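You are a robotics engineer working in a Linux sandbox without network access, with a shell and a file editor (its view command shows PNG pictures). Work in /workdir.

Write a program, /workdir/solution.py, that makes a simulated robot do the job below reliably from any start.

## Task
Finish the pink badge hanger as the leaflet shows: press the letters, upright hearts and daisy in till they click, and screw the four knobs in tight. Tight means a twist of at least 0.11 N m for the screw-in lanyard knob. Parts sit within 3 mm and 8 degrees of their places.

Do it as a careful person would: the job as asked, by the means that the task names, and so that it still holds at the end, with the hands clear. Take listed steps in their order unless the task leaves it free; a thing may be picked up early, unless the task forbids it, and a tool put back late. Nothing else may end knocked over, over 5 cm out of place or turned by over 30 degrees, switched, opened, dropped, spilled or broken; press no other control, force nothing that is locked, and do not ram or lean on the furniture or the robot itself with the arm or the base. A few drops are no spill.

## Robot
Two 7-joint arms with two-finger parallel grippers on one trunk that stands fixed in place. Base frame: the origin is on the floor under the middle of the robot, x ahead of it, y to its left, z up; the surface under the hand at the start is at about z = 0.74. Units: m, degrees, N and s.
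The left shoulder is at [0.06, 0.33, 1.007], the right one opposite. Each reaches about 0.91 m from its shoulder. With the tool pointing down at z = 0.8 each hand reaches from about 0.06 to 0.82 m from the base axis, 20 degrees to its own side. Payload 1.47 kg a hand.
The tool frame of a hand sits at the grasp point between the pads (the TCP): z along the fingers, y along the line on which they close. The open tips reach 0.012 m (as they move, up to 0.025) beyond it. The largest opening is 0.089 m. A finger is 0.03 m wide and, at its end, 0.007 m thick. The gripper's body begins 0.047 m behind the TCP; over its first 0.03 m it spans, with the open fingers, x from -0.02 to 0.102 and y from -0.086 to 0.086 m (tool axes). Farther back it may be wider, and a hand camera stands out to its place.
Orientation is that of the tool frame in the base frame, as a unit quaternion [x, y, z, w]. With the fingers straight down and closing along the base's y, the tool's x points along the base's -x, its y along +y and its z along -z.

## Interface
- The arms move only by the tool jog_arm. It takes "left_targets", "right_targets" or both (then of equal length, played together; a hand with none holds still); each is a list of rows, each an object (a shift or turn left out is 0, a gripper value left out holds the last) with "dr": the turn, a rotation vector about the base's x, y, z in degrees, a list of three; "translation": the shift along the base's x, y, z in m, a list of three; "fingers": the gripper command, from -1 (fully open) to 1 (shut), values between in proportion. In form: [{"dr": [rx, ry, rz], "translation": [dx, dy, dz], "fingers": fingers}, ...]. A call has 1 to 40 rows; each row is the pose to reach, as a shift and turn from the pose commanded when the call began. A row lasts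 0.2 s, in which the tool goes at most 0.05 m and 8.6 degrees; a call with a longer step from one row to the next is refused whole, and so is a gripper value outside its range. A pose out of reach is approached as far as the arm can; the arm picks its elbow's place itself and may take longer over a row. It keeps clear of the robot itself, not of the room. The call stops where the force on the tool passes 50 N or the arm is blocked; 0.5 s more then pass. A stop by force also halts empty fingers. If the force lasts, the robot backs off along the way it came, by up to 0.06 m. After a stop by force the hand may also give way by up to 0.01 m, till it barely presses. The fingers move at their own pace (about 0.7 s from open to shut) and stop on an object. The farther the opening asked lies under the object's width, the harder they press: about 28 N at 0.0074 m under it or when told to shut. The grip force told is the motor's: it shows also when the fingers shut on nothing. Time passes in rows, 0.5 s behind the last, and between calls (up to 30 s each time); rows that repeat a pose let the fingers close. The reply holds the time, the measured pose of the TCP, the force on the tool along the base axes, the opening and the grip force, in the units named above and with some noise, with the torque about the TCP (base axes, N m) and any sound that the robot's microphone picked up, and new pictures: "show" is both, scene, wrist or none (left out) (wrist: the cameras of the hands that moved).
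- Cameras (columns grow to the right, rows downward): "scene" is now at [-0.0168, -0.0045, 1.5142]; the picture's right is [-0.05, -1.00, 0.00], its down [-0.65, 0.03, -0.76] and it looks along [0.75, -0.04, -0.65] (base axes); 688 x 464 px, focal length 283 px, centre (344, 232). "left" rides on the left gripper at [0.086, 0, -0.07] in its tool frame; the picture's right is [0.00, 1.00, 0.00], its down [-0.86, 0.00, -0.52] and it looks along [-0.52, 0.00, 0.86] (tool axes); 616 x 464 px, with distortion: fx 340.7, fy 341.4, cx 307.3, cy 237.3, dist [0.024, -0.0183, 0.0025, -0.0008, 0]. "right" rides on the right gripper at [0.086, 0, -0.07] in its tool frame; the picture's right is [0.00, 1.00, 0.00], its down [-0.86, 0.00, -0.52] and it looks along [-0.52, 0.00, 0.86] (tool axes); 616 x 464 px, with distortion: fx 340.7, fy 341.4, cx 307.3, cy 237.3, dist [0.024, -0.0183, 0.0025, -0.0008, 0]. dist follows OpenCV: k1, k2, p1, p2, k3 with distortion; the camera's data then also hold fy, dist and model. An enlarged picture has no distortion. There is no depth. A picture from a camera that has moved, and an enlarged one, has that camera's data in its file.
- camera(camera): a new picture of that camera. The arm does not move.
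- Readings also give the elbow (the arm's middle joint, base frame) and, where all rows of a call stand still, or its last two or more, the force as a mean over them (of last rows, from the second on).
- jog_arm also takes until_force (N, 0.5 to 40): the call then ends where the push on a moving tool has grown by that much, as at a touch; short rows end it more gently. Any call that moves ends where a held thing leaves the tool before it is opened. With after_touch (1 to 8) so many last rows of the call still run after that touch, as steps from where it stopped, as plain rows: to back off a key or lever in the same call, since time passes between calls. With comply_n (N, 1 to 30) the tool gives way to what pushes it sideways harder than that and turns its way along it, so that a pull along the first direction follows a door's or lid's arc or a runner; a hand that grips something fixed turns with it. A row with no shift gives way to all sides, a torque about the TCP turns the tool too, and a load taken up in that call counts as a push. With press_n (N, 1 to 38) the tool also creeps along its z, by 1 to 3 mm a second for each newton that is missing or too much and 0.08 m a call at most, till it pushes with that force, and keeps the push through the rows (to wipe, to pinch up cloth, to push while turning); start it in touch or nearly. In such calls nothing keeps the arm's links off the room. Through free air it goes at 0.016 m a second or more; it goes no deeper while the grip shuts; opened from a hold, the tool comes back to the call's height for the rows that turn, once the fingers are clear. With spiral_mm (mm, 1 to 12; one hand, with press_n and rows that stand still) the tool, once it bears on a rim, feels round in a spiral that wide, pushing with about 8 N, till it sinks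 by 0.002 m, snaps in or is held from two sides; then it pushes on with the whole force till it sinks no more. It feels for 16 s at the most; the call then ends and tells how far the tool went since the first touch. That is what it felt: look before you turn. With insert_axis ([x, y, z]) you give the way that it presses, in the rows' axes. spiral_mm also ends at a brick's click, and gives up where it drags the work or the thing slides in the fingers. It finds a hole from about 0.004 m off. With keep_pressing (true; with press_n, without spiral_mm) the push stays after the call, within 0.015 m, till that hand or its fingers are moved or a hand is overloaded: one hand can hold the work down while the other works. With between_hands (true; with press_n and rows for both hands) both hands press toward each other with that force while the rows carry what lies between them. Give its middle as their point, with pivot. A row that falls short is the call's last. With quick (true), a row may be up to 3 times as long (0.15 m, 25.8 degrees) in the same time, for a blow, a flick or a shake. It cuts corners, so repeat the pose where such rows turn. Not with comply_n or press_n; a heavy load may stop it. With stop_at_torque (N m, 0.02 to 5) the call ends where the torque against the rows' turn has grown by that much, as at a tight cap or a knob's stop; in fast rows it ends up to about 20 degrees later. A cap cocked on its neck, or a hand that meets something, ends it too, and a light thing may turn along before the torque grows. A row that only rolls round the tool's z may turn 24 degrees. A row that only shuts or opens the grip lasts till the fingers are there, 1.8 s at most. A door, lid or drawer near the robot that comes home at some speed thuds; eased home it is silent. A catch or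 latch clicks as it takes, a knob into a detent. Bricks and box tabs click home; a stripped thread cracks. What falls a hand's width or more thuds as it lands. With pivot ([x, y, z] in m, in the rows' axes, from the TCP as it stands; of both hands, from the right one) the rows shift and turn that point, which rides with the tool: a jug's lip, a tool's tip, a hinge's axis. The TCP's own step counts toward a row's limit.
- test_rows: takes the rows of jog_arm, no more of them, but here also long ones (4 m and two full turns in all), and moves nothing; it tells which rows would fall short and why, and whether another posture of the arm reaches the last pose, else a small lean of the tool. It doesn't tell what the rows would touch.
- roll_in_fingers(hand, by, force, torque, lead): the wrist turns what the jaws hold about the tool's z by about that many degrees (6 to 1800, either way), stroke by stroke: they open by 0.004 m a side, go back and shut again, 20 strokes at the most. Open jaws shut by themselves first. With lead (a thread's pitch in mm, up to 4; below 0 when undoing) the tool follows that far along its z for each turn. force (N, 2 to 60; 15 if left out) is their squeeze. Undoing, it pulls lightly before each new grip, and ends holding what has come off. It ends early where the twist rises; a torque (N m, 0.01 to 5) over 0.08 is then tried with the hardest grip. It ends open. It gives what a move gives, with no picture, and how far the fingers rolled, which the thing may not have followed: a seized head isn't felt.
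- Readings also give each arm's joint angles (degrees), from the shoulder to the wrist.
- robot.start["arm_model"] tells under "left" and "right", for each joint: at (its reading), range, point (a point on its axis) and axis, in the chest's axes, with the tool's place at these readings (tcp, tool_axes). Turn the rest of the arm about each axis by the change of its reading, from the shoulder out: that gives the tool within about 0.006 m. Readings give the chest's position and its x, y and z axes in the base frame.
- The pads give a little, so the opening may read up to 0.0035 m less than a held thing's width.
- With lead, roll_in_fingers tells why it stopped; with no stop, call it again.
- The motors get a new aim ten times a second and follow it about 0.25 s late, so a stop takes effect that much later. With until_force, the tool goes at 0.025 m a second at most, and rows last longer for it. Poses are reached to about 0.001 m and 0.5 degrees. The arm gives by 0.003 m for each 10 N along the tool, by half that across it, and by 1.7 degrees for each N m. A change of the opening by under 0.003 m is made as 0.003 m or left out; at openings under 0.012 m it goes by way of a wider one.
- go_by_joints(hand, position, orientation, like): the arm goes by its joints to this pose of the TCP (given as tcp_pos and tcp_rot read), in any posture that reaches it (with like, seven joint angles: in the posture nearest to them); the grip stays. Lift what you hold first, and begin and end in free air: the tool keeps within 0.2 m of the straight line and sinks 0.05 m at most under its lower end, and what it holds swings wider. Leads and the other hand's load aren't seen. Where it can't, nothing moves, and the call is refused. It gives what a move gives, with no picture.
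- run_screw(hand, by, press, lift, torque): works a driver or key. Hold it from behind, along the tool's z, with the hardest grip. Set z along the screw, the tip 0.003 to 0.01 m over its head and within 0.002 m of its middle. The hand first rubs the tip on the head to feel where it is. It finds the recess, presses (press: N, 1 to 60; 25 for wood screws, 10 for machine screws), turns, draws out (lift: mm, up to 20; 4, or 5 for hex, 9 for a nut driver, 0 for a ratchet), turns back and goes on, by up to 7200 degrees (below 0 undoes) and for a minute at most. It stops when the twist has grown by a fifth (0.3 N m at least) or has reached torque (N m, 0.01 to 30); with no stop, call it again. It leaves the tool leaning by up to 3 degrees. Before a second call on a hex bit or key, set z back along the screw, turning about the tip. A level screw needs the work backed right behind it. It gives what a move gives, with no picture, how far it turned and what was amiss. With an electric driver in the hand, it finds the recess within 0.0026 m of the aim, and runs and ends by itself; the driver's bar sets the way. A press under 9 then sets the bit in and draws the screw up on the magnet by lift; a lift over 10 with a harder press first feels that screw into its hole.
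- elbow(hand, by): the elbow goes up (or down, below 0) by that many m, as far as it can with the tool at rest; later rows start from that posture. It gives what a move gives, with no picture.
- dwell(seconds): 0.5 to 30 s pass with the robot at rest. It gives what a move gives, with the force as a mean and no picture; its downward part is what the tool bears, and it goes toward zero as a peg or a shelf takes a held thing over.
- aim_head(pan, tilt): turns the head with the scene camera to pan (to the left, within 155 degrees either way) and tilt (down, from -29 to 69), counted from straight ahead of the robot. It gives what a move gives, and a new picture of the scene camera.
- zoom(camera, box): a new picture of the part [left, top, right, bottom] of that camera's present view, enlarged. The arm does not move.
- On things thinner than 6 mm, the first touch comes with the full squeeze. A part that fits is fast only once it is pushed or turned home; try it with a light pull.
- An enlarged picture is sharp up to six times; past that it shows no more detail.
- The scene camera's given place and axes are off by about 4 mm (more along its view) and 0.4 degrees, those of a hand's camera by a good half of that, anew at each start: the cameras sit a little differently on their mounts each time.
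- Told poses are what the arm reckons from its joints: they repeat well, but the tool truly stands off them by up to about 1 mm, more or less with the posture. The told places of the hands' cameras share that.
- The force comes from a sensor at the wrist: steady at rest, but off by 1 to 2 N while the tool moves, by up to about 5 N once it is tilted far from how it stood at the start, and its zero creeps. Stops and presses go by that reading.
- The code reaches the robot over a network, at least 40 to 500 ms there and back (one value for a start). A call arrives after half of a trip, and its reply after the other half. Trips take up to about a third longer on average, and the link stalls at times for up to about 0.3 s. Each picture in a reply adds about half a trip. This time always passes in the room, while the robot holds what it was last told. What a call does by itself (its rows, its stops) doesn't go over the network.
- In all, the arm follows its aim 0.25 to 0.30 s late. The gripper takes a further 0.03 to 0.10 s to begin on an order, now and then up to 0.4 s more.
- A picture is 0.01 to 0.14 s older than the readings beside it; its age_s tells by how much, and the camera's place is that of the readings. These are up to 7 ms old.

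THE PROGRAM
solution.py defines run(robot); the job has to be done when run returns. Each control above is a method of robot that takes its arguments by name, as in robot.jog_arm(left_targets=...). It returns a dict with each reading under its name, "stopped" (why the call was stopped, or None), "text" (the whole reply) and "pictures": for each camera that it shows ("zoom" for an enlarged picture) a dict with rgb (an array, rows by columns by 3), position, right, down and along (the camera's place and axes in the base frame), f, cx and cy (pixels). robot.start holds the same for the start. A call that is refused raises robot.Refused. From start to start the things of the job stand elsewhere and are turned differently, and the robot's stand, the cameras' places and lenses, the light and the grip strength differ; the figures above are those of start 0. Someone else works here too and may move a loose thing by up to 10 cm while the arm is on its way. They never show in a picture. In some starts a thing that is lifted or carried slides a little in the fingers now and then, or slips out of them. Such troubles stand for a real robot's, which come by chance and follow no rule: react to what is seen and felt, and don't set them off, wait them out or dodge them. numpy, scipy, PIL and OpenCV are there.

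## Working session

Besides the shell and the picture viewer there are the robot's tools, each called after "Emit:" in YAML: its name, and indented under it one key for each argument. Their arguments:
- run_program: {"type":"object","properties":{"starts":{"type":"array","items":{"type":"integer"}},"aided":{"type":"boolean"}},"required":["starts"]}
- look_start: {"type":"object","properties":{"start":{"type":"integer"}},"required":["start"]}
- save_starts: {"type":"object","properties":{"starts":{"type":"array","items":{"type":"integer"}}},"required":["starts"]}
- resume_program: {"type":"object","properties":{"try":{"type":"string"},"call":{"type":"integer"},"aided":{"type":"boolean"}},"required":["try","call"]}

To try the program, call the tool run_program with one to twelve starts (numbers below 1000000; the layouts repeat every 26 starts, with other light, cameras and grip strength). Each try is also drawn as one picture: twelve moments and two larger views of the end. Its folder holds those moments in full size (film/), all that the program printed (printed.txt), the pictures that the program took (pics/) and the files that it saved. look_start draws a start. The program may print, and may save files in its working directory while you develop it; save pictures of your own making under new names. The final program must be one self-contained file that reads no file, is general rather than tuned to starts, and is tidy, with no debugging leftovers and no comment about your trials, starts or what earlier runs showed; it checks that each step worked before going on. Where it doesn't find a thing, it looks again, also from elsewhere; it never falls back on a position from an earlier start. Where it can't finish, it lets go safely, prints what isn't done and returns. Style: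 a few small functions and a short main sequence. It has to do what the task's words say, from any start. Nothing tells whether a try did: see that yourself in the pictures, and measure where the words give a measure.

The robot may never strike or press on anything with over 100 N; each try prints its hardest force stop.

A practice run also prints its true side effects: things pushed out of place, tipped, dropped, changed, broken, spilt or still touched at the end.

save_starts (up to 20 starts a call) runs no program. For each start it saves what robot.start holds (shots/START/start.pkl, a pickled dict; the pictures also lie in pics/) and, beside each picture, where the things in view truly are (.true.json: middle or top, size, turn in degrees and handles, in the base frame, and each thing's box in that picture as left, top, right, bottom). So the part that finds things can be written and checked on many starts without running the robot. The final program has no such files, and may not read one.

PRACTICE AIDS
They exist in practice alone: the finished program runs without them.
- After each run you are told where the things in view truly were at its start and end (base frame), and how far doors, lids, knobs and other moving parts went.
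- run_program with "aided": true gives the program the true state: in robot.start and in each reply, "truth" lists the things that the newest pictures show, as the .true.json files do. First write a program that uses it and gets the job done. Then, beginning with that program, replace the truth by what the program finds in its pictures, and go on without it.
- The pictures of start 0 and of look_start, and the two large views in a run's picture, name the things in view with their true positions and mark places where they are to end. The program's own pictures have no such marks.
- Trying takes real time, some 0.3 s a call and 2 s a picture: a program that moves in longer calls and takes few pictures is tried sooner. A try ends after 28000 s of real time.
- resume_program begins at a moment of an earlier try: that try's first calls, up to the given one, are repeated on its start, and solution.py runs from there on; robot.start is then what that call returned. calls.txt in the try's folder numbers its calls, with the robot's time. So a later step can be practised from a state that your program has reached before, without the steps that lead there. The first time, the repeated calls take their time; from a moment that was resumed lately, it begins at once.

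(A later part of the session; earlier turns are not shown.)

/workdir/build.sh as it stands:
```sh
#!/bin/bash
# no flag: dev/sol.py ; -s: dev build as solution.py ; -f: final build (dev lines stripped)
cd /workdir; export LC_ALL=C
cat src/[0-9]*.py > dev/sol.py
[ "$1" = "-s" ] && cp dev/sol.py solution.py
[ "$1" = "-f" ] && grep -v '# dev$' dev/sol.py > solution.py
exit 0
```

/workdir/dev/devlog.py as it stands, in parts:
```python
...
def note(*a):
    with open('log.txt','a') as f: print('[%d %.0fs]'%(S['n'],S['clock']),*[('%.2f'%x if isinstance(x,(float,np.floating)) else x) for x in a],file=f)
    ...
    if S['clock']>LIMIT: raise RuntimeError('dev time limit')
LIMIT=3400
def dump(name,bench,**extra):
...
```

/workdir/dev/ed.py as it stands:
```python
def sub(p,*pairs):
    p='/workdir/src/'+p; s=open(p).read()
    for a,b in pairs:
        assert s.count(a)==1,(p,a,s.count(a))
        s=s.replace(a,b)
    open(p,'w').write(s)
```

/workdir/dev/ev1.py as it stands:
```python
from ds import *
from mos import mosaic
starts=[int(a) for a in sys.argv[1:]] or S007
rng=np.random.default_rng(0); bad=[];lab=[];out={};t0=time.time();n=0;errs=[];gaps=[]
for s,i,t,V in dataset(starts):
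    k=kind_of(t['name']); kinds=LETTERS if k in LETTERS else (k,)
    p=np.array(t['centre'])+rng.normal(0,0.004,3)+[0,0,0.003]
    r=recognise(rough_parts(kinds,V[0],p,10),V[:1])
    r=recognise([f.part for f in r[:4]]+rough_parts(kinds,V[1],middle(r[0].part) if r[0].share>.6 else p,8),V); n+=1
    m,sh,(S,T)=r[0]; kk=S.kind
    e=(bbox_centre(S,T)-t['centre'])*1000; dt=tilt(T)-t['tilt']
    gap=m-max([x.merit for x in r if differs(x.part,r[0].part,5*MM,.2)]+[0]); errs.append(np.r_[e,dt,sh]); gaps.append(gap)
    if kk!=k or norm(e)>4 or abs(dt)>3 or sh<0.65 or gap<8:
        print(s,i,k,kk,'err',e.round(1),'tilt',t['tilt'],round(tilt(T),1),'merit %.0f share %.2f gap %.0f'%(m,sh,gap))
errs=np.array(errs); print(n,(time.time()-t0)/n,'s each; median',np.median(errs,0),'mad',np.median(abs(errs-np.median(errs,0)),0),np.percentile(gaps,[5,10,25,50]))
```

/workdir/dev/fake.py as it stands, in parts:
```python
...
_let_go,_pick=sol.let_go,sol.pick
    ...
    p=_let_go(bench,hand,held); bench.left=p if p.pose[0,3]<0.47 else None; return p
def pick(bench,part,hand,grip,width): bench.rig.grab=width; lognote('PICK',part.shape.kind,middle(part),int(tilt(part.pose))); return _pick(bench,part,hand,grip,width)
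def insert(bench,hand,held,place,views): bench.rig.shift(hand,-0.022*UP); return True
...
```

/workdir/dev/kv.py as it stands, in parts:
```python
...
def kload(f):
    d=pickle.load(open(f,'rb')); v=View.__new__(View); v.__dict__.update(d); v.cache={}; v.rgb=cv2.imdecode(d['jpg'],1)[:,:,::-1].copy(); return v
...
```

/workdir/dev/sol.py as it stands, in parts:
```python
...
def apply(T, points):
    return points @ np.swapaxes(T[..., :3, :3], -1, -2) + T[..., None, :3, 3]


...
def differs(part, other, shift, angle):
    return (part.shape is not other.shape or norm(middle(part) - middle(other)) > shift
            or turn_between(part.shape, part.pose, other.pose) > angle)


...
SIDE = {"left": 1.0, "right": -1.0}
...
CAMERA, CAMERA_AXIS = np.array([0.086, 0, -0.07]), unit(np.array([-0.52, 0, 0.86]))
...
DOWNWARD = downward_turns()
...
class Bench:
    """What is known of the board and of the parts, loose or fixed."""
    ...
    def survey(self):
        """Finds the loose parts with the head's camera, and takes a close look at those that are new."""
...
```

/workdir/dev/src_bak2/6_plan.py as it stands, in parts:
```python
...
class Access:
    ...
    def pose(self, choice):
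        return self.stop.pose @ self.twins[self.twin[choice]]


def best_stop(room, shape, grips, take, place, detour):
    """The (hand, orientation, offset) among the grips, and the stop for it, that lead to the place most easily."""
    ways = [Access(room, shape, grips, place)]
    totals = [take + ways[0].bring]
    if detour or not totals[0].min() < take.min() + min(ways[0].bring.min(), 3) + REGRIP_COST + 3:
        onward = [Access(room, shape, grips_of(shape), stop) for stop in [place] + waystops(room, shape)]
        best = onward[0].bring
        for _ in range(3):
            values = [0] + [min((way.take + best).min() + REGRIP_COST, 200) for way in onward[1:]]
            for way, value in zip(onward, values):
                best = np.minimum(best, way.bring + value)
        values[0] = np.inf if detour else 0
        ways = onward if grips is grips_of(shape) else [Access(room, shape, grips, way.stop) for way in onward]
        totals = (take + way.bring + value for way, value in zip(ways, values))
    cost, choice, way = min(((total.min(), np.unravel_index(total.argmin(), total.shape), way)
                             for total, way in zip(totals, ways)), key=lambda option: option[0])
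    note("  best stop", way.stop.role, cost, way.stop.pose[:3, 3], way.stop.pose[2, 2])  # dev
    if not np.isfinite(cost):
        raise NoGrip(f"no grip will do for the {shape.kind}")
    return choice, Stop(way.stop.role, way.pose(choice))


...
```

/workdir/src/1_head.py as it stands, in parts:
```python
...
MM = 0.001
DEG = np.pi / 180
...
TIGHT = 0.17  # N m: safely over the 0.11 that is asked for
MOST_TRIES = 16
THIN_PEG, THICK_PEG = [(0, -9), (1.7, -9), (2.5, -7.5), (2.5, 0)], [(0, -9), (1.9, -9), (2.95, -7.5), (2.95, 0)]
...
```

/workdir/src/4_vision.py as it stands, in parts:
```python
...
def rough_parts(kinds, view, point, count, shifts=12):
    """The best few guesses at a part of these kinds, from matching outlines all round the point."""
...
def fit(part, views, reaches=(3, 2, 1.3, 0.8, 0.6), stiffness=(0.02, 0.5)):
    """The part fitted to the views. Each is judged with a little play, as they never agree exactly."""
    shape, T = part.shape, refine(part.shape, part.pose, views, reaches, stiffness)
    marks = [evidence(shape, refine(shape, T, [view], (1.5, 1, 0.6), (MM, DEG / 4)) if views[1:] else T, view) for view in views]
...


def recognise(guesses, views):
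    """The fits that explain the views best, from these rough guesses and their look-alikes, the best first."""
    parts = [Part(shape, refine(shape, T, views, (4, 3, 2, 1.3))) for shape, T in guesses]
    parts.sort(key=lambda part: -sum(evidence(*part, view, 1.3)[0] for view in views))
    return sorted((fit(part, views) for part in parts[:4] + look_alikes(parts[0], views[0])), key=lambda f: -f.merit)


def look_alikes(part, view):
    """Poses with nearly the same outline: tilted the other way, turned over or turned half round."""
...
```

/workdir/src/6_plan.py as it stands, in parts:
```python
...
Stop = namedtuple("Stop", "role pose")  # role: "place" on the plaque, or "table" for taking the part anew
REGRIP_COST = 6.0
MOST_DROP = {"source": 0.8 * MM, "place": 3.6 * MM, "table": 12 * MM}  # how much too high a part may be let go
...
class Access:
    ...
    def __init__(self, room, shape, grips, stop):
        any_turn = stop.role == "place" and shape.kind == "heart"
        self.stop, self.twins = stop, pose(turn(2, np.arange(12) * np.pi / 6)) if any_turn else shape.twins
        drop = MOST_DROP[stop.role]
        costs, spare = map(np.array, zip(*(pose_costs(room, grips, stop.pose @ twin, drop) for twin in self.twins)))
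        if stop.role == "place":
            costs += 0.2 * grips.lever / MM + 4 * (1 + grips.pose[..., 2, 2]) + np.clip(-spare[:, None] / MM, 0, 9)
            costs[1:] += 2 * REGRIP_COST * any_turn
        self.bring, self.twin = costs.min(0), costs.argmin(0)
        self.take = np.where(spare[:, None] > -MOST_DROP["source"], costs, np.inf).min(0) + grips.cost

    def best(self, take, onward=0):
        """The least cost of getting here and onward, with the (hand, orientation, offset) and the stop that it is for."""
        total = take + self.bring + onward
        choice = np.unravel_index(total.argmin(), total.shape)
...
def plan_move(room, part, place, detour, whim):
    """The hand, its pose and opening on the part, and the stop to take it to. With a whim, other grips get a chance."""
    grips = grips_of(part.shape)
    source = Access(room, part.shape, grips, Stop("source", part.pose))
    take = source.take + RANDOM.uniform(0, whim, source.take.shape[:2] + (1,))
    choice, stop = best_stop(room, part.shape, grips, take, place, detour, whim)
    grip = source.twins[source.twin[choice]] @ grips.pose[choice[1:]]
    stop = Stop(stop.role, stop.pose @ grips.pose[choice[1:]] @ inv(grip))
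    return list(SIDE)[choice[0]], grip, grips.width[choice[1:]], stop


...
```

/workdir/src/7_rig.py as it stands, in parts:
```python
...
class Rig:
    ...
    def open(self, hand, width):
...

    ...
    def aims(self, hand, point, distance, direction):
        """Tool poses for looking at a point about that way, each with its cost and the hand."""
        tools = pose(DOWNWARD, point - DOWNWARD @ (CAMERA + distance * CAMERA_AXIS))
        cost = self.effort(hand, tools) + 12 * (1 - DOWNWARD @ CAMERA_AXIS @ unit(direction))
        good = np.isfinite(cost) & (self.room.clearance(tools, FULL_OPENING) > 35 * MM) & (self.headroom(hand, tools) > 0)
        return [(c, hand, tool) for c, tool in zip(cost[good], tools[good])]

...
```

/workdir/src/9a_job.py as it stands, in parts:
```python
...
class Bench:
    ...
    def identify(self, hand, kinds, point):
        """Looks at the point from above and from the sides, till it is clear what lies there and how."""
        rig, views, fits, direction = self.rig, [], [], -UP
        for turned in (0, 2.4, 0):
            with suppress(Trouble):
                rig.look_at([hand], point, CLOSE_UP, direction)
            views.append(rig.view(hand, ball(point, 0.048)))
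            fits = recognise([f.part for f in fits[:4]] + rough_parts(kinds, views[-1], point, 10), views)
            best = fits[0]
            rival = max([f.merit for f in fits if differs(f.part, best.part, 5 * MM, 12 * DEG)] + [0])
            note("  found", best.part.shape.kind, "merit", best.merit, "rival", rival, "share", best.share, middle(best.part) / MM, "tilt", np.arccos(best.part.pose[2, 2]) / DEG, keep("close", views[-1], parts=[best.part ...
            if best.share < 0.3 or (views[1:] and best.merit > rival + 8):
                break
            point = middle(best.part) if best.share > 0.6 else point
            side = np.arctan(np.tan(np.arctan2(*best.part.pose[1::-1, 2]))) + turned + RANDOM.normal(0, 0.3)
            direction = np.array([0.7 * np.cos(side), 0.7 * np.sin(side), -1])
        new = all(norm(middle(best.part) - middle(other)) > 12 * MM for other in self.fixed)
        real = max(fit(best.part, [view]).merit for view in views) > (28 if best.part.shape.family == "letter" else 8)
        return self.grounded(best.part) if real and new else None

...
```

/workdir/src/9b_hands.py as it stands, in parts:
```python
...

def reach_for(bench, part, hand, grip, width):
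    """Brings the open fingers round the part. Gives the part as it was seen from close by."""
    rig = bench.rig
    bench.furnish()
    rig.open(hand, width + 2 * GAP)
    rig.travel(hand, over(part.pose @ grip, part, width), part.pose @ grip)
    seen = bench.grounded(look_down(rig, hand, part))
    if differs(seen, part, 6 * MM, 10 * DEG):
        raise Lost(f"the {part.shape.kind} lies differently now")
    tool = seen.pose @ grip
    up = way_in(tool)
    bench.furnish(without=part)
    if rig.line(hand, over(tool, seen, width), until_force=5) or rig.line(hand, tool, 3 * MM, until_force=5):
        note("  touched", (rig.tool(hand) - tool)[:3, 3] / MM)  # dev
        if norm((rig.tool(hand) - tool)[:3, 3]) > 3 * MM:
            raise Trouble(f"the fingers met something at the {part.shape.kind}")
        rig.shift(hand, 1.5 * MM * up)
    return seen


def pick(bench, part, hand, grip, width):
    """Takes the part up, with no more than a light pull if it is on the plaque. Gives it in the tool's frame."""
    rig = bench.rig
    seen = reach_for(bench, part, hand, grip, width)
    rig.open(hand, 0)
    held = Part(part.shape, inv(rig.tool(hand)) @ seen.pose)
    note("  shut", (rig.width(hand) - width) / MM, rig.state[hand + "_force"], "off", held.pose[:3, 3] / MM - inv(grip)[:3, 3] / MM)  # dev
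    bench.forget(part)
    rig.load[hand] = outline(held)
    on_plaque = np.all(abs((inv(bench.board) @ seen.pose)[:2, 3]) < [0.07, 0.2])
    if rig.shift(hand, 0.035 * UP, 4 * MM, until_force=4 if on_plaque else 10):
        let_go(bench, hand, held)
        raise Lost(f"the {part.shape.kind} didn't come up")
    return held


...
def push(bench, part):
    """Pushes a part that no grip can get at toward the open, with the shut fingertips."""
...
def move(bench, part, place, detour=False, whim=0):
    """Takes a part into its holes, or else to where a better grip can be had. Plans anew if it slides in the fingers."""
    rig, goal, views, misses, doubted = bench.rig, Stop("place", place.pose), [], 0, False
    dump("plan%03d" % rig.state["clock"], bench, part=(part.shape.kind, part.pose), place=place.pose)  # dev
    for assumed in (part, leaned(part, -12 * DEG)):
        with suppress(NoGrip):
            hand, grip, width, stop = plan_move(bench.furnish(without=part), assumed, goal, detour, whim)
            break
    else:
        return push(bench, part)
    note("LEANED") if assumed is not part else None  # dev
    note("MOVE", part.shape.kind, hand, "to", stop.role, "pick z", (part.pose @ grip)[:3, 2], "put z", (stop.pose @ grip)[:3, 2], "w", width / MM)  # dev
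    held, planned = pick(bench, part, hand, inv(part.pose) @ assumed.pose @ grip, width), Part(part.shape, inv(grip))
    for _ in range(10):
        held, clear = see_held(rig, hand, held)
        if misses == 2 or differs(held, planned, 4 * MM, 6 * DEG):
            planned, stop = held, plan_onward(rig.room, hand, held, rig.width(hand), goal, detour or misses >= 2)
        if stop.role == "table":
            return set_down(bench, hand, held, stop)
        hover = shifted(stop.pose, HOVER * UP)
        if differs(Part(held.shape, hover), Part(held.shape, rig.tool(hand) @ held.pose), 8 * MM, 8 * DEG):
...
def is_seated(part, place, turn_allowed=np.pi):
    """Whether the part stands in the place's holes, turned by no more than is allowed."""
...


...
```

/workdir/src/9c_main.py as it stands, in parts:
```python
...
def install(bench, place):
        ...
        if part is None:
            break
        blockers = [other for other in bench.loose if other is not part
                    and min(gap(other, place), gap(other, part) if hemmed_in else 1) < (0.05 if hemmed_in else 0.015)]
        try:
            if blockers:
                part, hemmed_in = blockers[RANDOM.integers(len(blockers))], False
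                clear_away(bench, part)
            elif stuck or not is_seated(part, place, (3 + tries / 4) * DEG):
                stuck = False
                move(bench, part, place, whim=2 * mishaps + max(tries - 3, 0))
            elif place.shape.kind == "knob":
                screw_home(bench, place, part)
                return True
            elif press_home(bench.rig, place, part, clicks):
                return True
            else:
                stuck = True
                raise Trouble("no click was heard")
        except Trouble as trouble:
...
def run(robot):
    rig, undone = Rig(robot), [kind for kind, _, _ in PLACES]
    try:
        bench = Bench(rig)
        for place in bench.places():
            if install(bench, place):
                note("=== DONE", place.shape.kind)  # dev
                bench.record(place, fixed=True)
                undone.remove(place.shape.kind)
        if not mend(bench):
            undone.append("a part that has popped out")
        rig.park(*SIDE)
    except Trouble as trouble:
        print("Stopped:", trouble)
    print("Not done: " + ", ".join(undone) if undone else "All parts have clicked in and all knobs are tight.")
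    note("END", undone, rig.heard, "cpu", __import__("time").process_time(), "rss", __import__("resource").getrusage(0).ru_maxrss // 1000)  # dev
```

```bash
cd /workdir/dev; python - <<'E'
from ed import sub
sub('1_head.py',("MOST_TRIES = 16","MOST_TRIES = 24"))
sub('6_plan.py',
("""            costs[1:] += 2 * REGRIP_COST * any_turn
        self.bring, self.twin = costs.min(0), costs.argmin(0)
        self.take = np.where(spare[:, None] > -MOST_DROP["source"], costs, np.inf).min(0) + grips.cost
""","""            costs[1:] += 2 * REGRIP_COST * any_turn
        self.take = np.where(spare[:, None] > -MOST_DROP["source"], costs, np.inf).min(0) + grips.cost
        if stop.role == "table":
            finger_beneath = ((stop.pose @ self.twins)[:, 2, :3] @ grips.pose[:, 0, :3, 1].T) ** 2
            costs += 50 * finger_beneath[:, None, :, None]
        self.bring, self.twin = costs.min(0), costs.argmin(0)
"""),
('''"""The hand, its pose and opening on the part, and the stop to take it to. With a whim, other grips get a chance."""''','''"""The hand, its pose on the part, and the stop to take it to. With a whim, other grips get a chance."""'''),
("""    stop = Stop(stop.role, stop.pose @ grips.pose[choice[1:]] @ inv(grip))
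    return list(SIDE)[choice[0]], grip, grips.width[choice[1:]], stop
""","""    return list(SIDE)[choice[0]], grip, Stop(stop.role, stop.pose @ grips.pose[choice[1:]] @ inv(grip))
"""))
sub('9b_hands.py',
('''def reach_for(bench, part, hand, grip, width):
    """Brings the open fingers round the part. Gives the part as it was seen from close by."""
    rig = bench.rig
''','''def reach_for(bench, part, hand, grip):
    """Brings the open fingers round the part. Gives the part as it was seen from close by."""
    rig, width = bench.rig, 2 * abs(apply(inv(grip), part.shape.points)[:, 1]).max()
'''),
("def pick(bench, part, hand, grip, width):","def pick(bench, part, hand, grip):"),
("reach_for(bench, part, hand, grip, width)\n","reach_for(bench, part, hand, grip)\n"),
("""(rig.width(hand) - width) / MM, rig.state[hand + "_force"], "off",""","""rig.width(hand) / MM, rig.state[hand + "_force"], "off","""),
("hand, grip, width, stop = plan_move","hand, grip, stop = plan_move"),
(""" "w", width / MM)  # dev""",""" "w", np.ptp(apply(inv(grip), part.shape.points)[:, 1]) / MM)  # dev"""),
("inv(part.pose) @ assumed.pose @ grip, width)","inv(part.pose) @ assumed.pose @ grip)"))
sub('9c_main.py',
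("""            elif stuck or not is_seated(part, place, (3 + tries / 4) * DEG):
                stuck = False
                move(bench, part, place, whim=2 * mishaps + max(tries - 3, 0))
""","""            elif stuck or not is_seated(part, place, (3 + tries / 6) * DEG):
                stuck = False
                if mishaps % 4 == 3:
                    push(bench, part)
                else:
                    move(bench, part, place, whim=2 * mishaps + max(tries - 3, 0))
                mishaps = 0
"""))
sub('4_vision.py',
("""    return sorted((fit(part, views) for part in parts[:4] + look_alikes(parts[0], views[0])), key=lambda f: -f.merit)
""","""    fits, best = [fit(part, views) for part in parts[:4]], parts[0]
    for _ in range(2):
        fits = sorted(fits + [fit(part, views) for part in look_alikes(best, views[0])], key=lambda f: -f.merit)
        best, before = fits[0].part, best
        if not differs(best, before, 3 * MM, 12 * DEG):
            break
    return fits
"""))
sub('9a_job.py',
("for turned in (0, 2.4, 0):","for turned in (0, 2.4, 1.0, 0):"),
("(views[1:] and best.merit > rival + 8):","(views[1:] and best.merit > rival + 8 and (views[2:] or best.share > 0.7)):"))
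sub('7_rig.py',("12 * (1 - DOWNWARD @ CAMERA_AXIS","25 * (1 - DOWNWARD @ CAMERA_AXIS"))
s=open('fake.py').read()
s=s.replace("def pick(bench,part,hand,grip,width): bench.rig.grab=width;","def pick(bench,part,hand,grip): bench.rig.grab=np.ptp(apply(inv(grip),part.shape.points)[:,1]);").replace("return _pick(bench,part,hand,grip,width)","return _pick(bench,part,hand,grip)")
open('fake.py','w').write(s)
E
cd ..; ./build.sh; cd dev; cat > t.py <<'E'
from kv import *
import time
for run,ks in (('017_start101',(102,103,104)),('017_start101',(74,75))):
    views=[];fits=[]
    for k in ks:
        v=kload(glob.glob(f'/workdir/runs/{run}/k{k:03d}*')[0]); views.append(v); t=time.time()
        p=np.array([.796,-.5175,.752])
        fits=recognise([f.part for f in fits[:4]]+rough_parts(list('ADGES'),v,p,10),views)
        print(k,[(f.part.shape.kind,round(f.merit),round(f.share,2),f.part.pose[:3,2].round(1).tolist()) for f in fits[:3]],round(time.time()-t,1))
E
python t.py; python fake.py 23 5 3 ; grep -E "MOVE A|LEAN|DRAG" /tmp/fake23.log /tmp/fake5.log /tmp/fake3.log | cut -c1-200
```

```text
102 [('A', 59, np.float64(0.75), [1.0, 0.0, -0.1]), ('A', 43, np.float64(0.69), [1.0, 0.0, 0.1]), ('A', 42, np.float64(0.69), [1.0, 0.0, 0.1])] 2.1
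103 [('A', 80, np.float64(0.9), [-1.0, -0.0, -0.0]), ('A', 31, np.float64(0.53), [1.0, 0.0, -0.0]), ('A', 17, np.float64(0.57), [-1.0, -0.0, 0.0])] 1.8
104 [('A', 113, np.float64(0.91), [1.0, 0.0, 0.0]), ('A', 71, np.float64(0.9), [-1.0, -0.0, -0.0]), ('A', 71, np.float64(0.9), [-1.0, -0.0, -0.0])] 1.8
74 [('A', 60, np.float64(0.76), [1.0, 0.0, -0.0]), ('A', 41, np.float64(0.64), [1.0, 0.0, 0.1]), ('A', 36, np.float64(0.71), [-1.0, -0.0, 0.0])] 1.3
75 [('A', 40, np.float64(0.68), [1.0, 0.0, -0.0]), ('A', 35, np.float64(0.63), [1.0, 0.0, 0.1]), ('A', 25, np.float64(0.63), [1.0, 0.0, -0.0])] 1.5
23 parts 13 failed [] moves 15 calls 489 short 0 51s {}
5 parts 13 failed [] moves 17 calls 539 short 0 65s {}
3 parts 13 failed [] moves 17 calls 542 short 0 53s {}
/tmp/fake23.log:LEANED
/tmp/fake23.log:MOVE A right to table pick z [ 0.004  0.064 -0.998] put z [-0.455  0.766 -0.455] w 22.00
/tmp/fake23.log:MOVE A right to table pick z [ 0.103  0.    -0.995] put z [-0.5    0.612 -0.612] w 56.11
/tmp/fake23.log:MOVE A right to place pick z [-0.121 -0.238 -0.964] put z [ 0.  0. -1.] w 51.40
/tmp/fake5.log:MOVE A right to table pick z [-0.005 -0.021 -1.   ] put z [-0.609  0.561 -0.561] w 56.18
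/tmp/fake5.log:MOVE A left to place pick z [-0.121 -0.238 -0.964] put z [ 0.  0. -1.] w 51.40
/tmp/fake3.log:MOVE A right to table pick z [ 0.02  -0.007 -1.   ] put z [-0.609  0.561 -0.561] w 56.18
/tmp/fake3.log:MOVE A left to place pick z [-0.121 -0.238 -0.964] put z [ 0.  0. -1.] w 51.40
```

```bash
cd /workdir/dev; python - <<'E'
from ed import sub
sub('6_plan.py',("costs += 50 * finger_beneath","costs += 100 * finger_beneath"))
sub('4_vision.py',("    for _ in range(2):\n        fits = sorted","    for _ in range(3):\n        fits = sorted"))
E
cd ..; ./build.sh; cd dev; python t.py; cat all.sh; (python fake.py 23 ; grep -E "MOVE A|LEAN|DRAG" /tmp/fake23.log  | cut -c1-200) & python ev1.py 0 5 8 22 | tail -20; wait
```

```text
102 [('A', 59, np.float64(0.75), [1.0, 0.0, -0.1]), ('A', 43, np.float64(0.69), [1.0, 0.0, 0.1]), ('A', 42, np.float64(0.69), [1.0, 0.0, 0.1])] 2.4
103 [('A', 130, np.float64(0.92), [1.0, 0.0, 0.0]), ('A', 80, np.float64(0.9), [-1.0, -0.0, -0.0]), ('A', 31, np.float64(0.53), [1.0, 0.0, -0.0])] 2.2
104 [('A', 114, np.float64(0.91), [1.0, 0.0, 0.0]), ('A', 113, np.float64(0.91), [1.0, 0.0, 0.0]), ('A', 71, np.float64(0.9), [-1.0, -0.0, -0.0])] 2.1
74 [('A', 60, np.float64(0.76), [1.0, 0.0, -0.0]), ('A', 41, np.float64(0.64), [1.0, 0.0, 0.1]), ('A', 36, np.float64(0.71), [-1.0, -0.0, 0.0])] 1.5
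75 [('A', 40, np.float64(0.68), [1.0, 0.0, -0.0]), ('A', 35, np.float64(0.63), [1.0, 0.0, 0.1]), ('A', 25, np.float64(0.63), [1.0, 0.0, -0.0])] 1.8
#!/bin/bash
cd /workdir/dev; (python fake.py 22 0 2 4 6 8 10 12 14 16 18 20 24 > /tmp/a.txt 2>&1 &) ; python fake.py 23 1 3 5 7 9 11 13 15 17 19 21 25 > /tmp/b.txt 2>&1; while pgrep -f "python fake.py" >/dev/null; do sleep 2; done; cat /tmp/a.txt /tmp/b.txt | sort -n; grep -c -E "LEANED|DRAG" /tmp/fake*.log | grep -v ":0"
23 parts 13 failed [] moves 15 calls 490 short 0 57s {}
LEANED
MOVE A right to table pick z [ 0.012 -0.11  -0.994] put z [ 0.103 -0.    -0.995] w 22.00
MOVE A right to table pick z [-0.    -0.103 -0.995] put z [-0.5    0.612 -0.612] w 56.11
MOVE A right to place pick z [-0.121 -0.238 -0.964] put z [ 0.  0. -1.] w 51.40
8 6 heart heart err [-0.  -0.2  0.1] tilt 0 0.3 merit 57 share 0.91 gap 8
8 8 daisy daisy err [ 0.2 -0.4  0.7] tilt 0 0.8 merit 61 share 0.84 gap 8
52 2.1300543454977183 s each; median [0.229 0.105 0.366 0.2   0.89 ] mad [0.565 0.571 0.173 0.255 0.03 ] [ 8.318  9.601 19.204 69.577]
```

```bash
cd /workdir/dev; cat >> devlog.py <<'E'
def hook(g,bench):
    import os
    s=int(os.getcwd().split('start')[-1]); n=0
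    if s in (104,112,119):
        bench.survey(); done=[]
        for part in list(bench.loose):
            if n<4 and part.shape.family not in done:
                try: g['push'](bench,part); n+=1; done.append(part.shape.family); note('PUSHED from',g['middle'](part)*1000)
                except g['Trouble'] as e: note('PUSHFAIL',part.shape.kind,e)
E
python - <<'E'
from ed import sub
sub('9c_main.py',("        bench = Bench(rig)\n","        bench = Bench(rig)\n        __import__('devlog').hook(globals(), bench)  # dev\n"))
E
sed -i 's/^LIMIT=3400/LIMIT=3800/' devlog.py; cd ..; ./build.sh -s; grep -h -c "isn't where it was" runs/01[5-7]*/log.txt | tr '\n' ' '; grep -h "TROUBLE" runs/01[5-7]*/log.txt | sed 's/.*TROUBLE//' | cut -c1-60 | sort | uniq -c | sort -rn
```

```text
0 0 0 0 0 0 0 1 0 1 0 0 0 0 0 0 0 0 2 0 0 0 0 0 0 0 0 0 0 0 0 0 0 0 0 0      15  no grip will do for the heart
     14  no grip will do for the knob
     12  the fingers met something at the A
      8  no grip will do for the A
      4  the knob isn't in its place
      4  the heart lies differently now
      4  the fingers met something at the heart
      4  the A lies differently now
      3  the right arm was stopped: stopped (right hand): the held t
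      3  the right arm has no free way
      3  the heart didn't come up
      2  the knob isn't where it was
      2  the arm didn't get there: stopped (left hand): the held thi
      2  the B didn't come up
      1  the right arm was stopped: stopped in row 4 (right hand): t
      1  the right arm was stopped: stopped in row 3 (right hand): t
      1  the right arm was stopped: stopped in row 17 (right hand): 
      1  the left arm was stopped: stopped in row 14 (left hand): th
      1  the left arm has no free way
      1  the knob lies differently now
      1  the knob isn't where it was laid
      1  the knob didn't come up
      1  the heart isn't where it was laid
      1  the heart isn't in the fingers
      1  the fingers met something at the knob
      1  the fingers don't get round the knob
      1  the fingers can't get at the heart
      1  the fingers can't get at the G
      1  the fingers can't get at the E
      1  the arm didn't get there: stopped in row 3 (left hand): the
      1  the arm didn't get there: stopped in row 2 (left hand): the
      1  the A didn't come up
      1  no hand gets there
      1  go_by_joints was refused: it found no way there; nothing mo
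```

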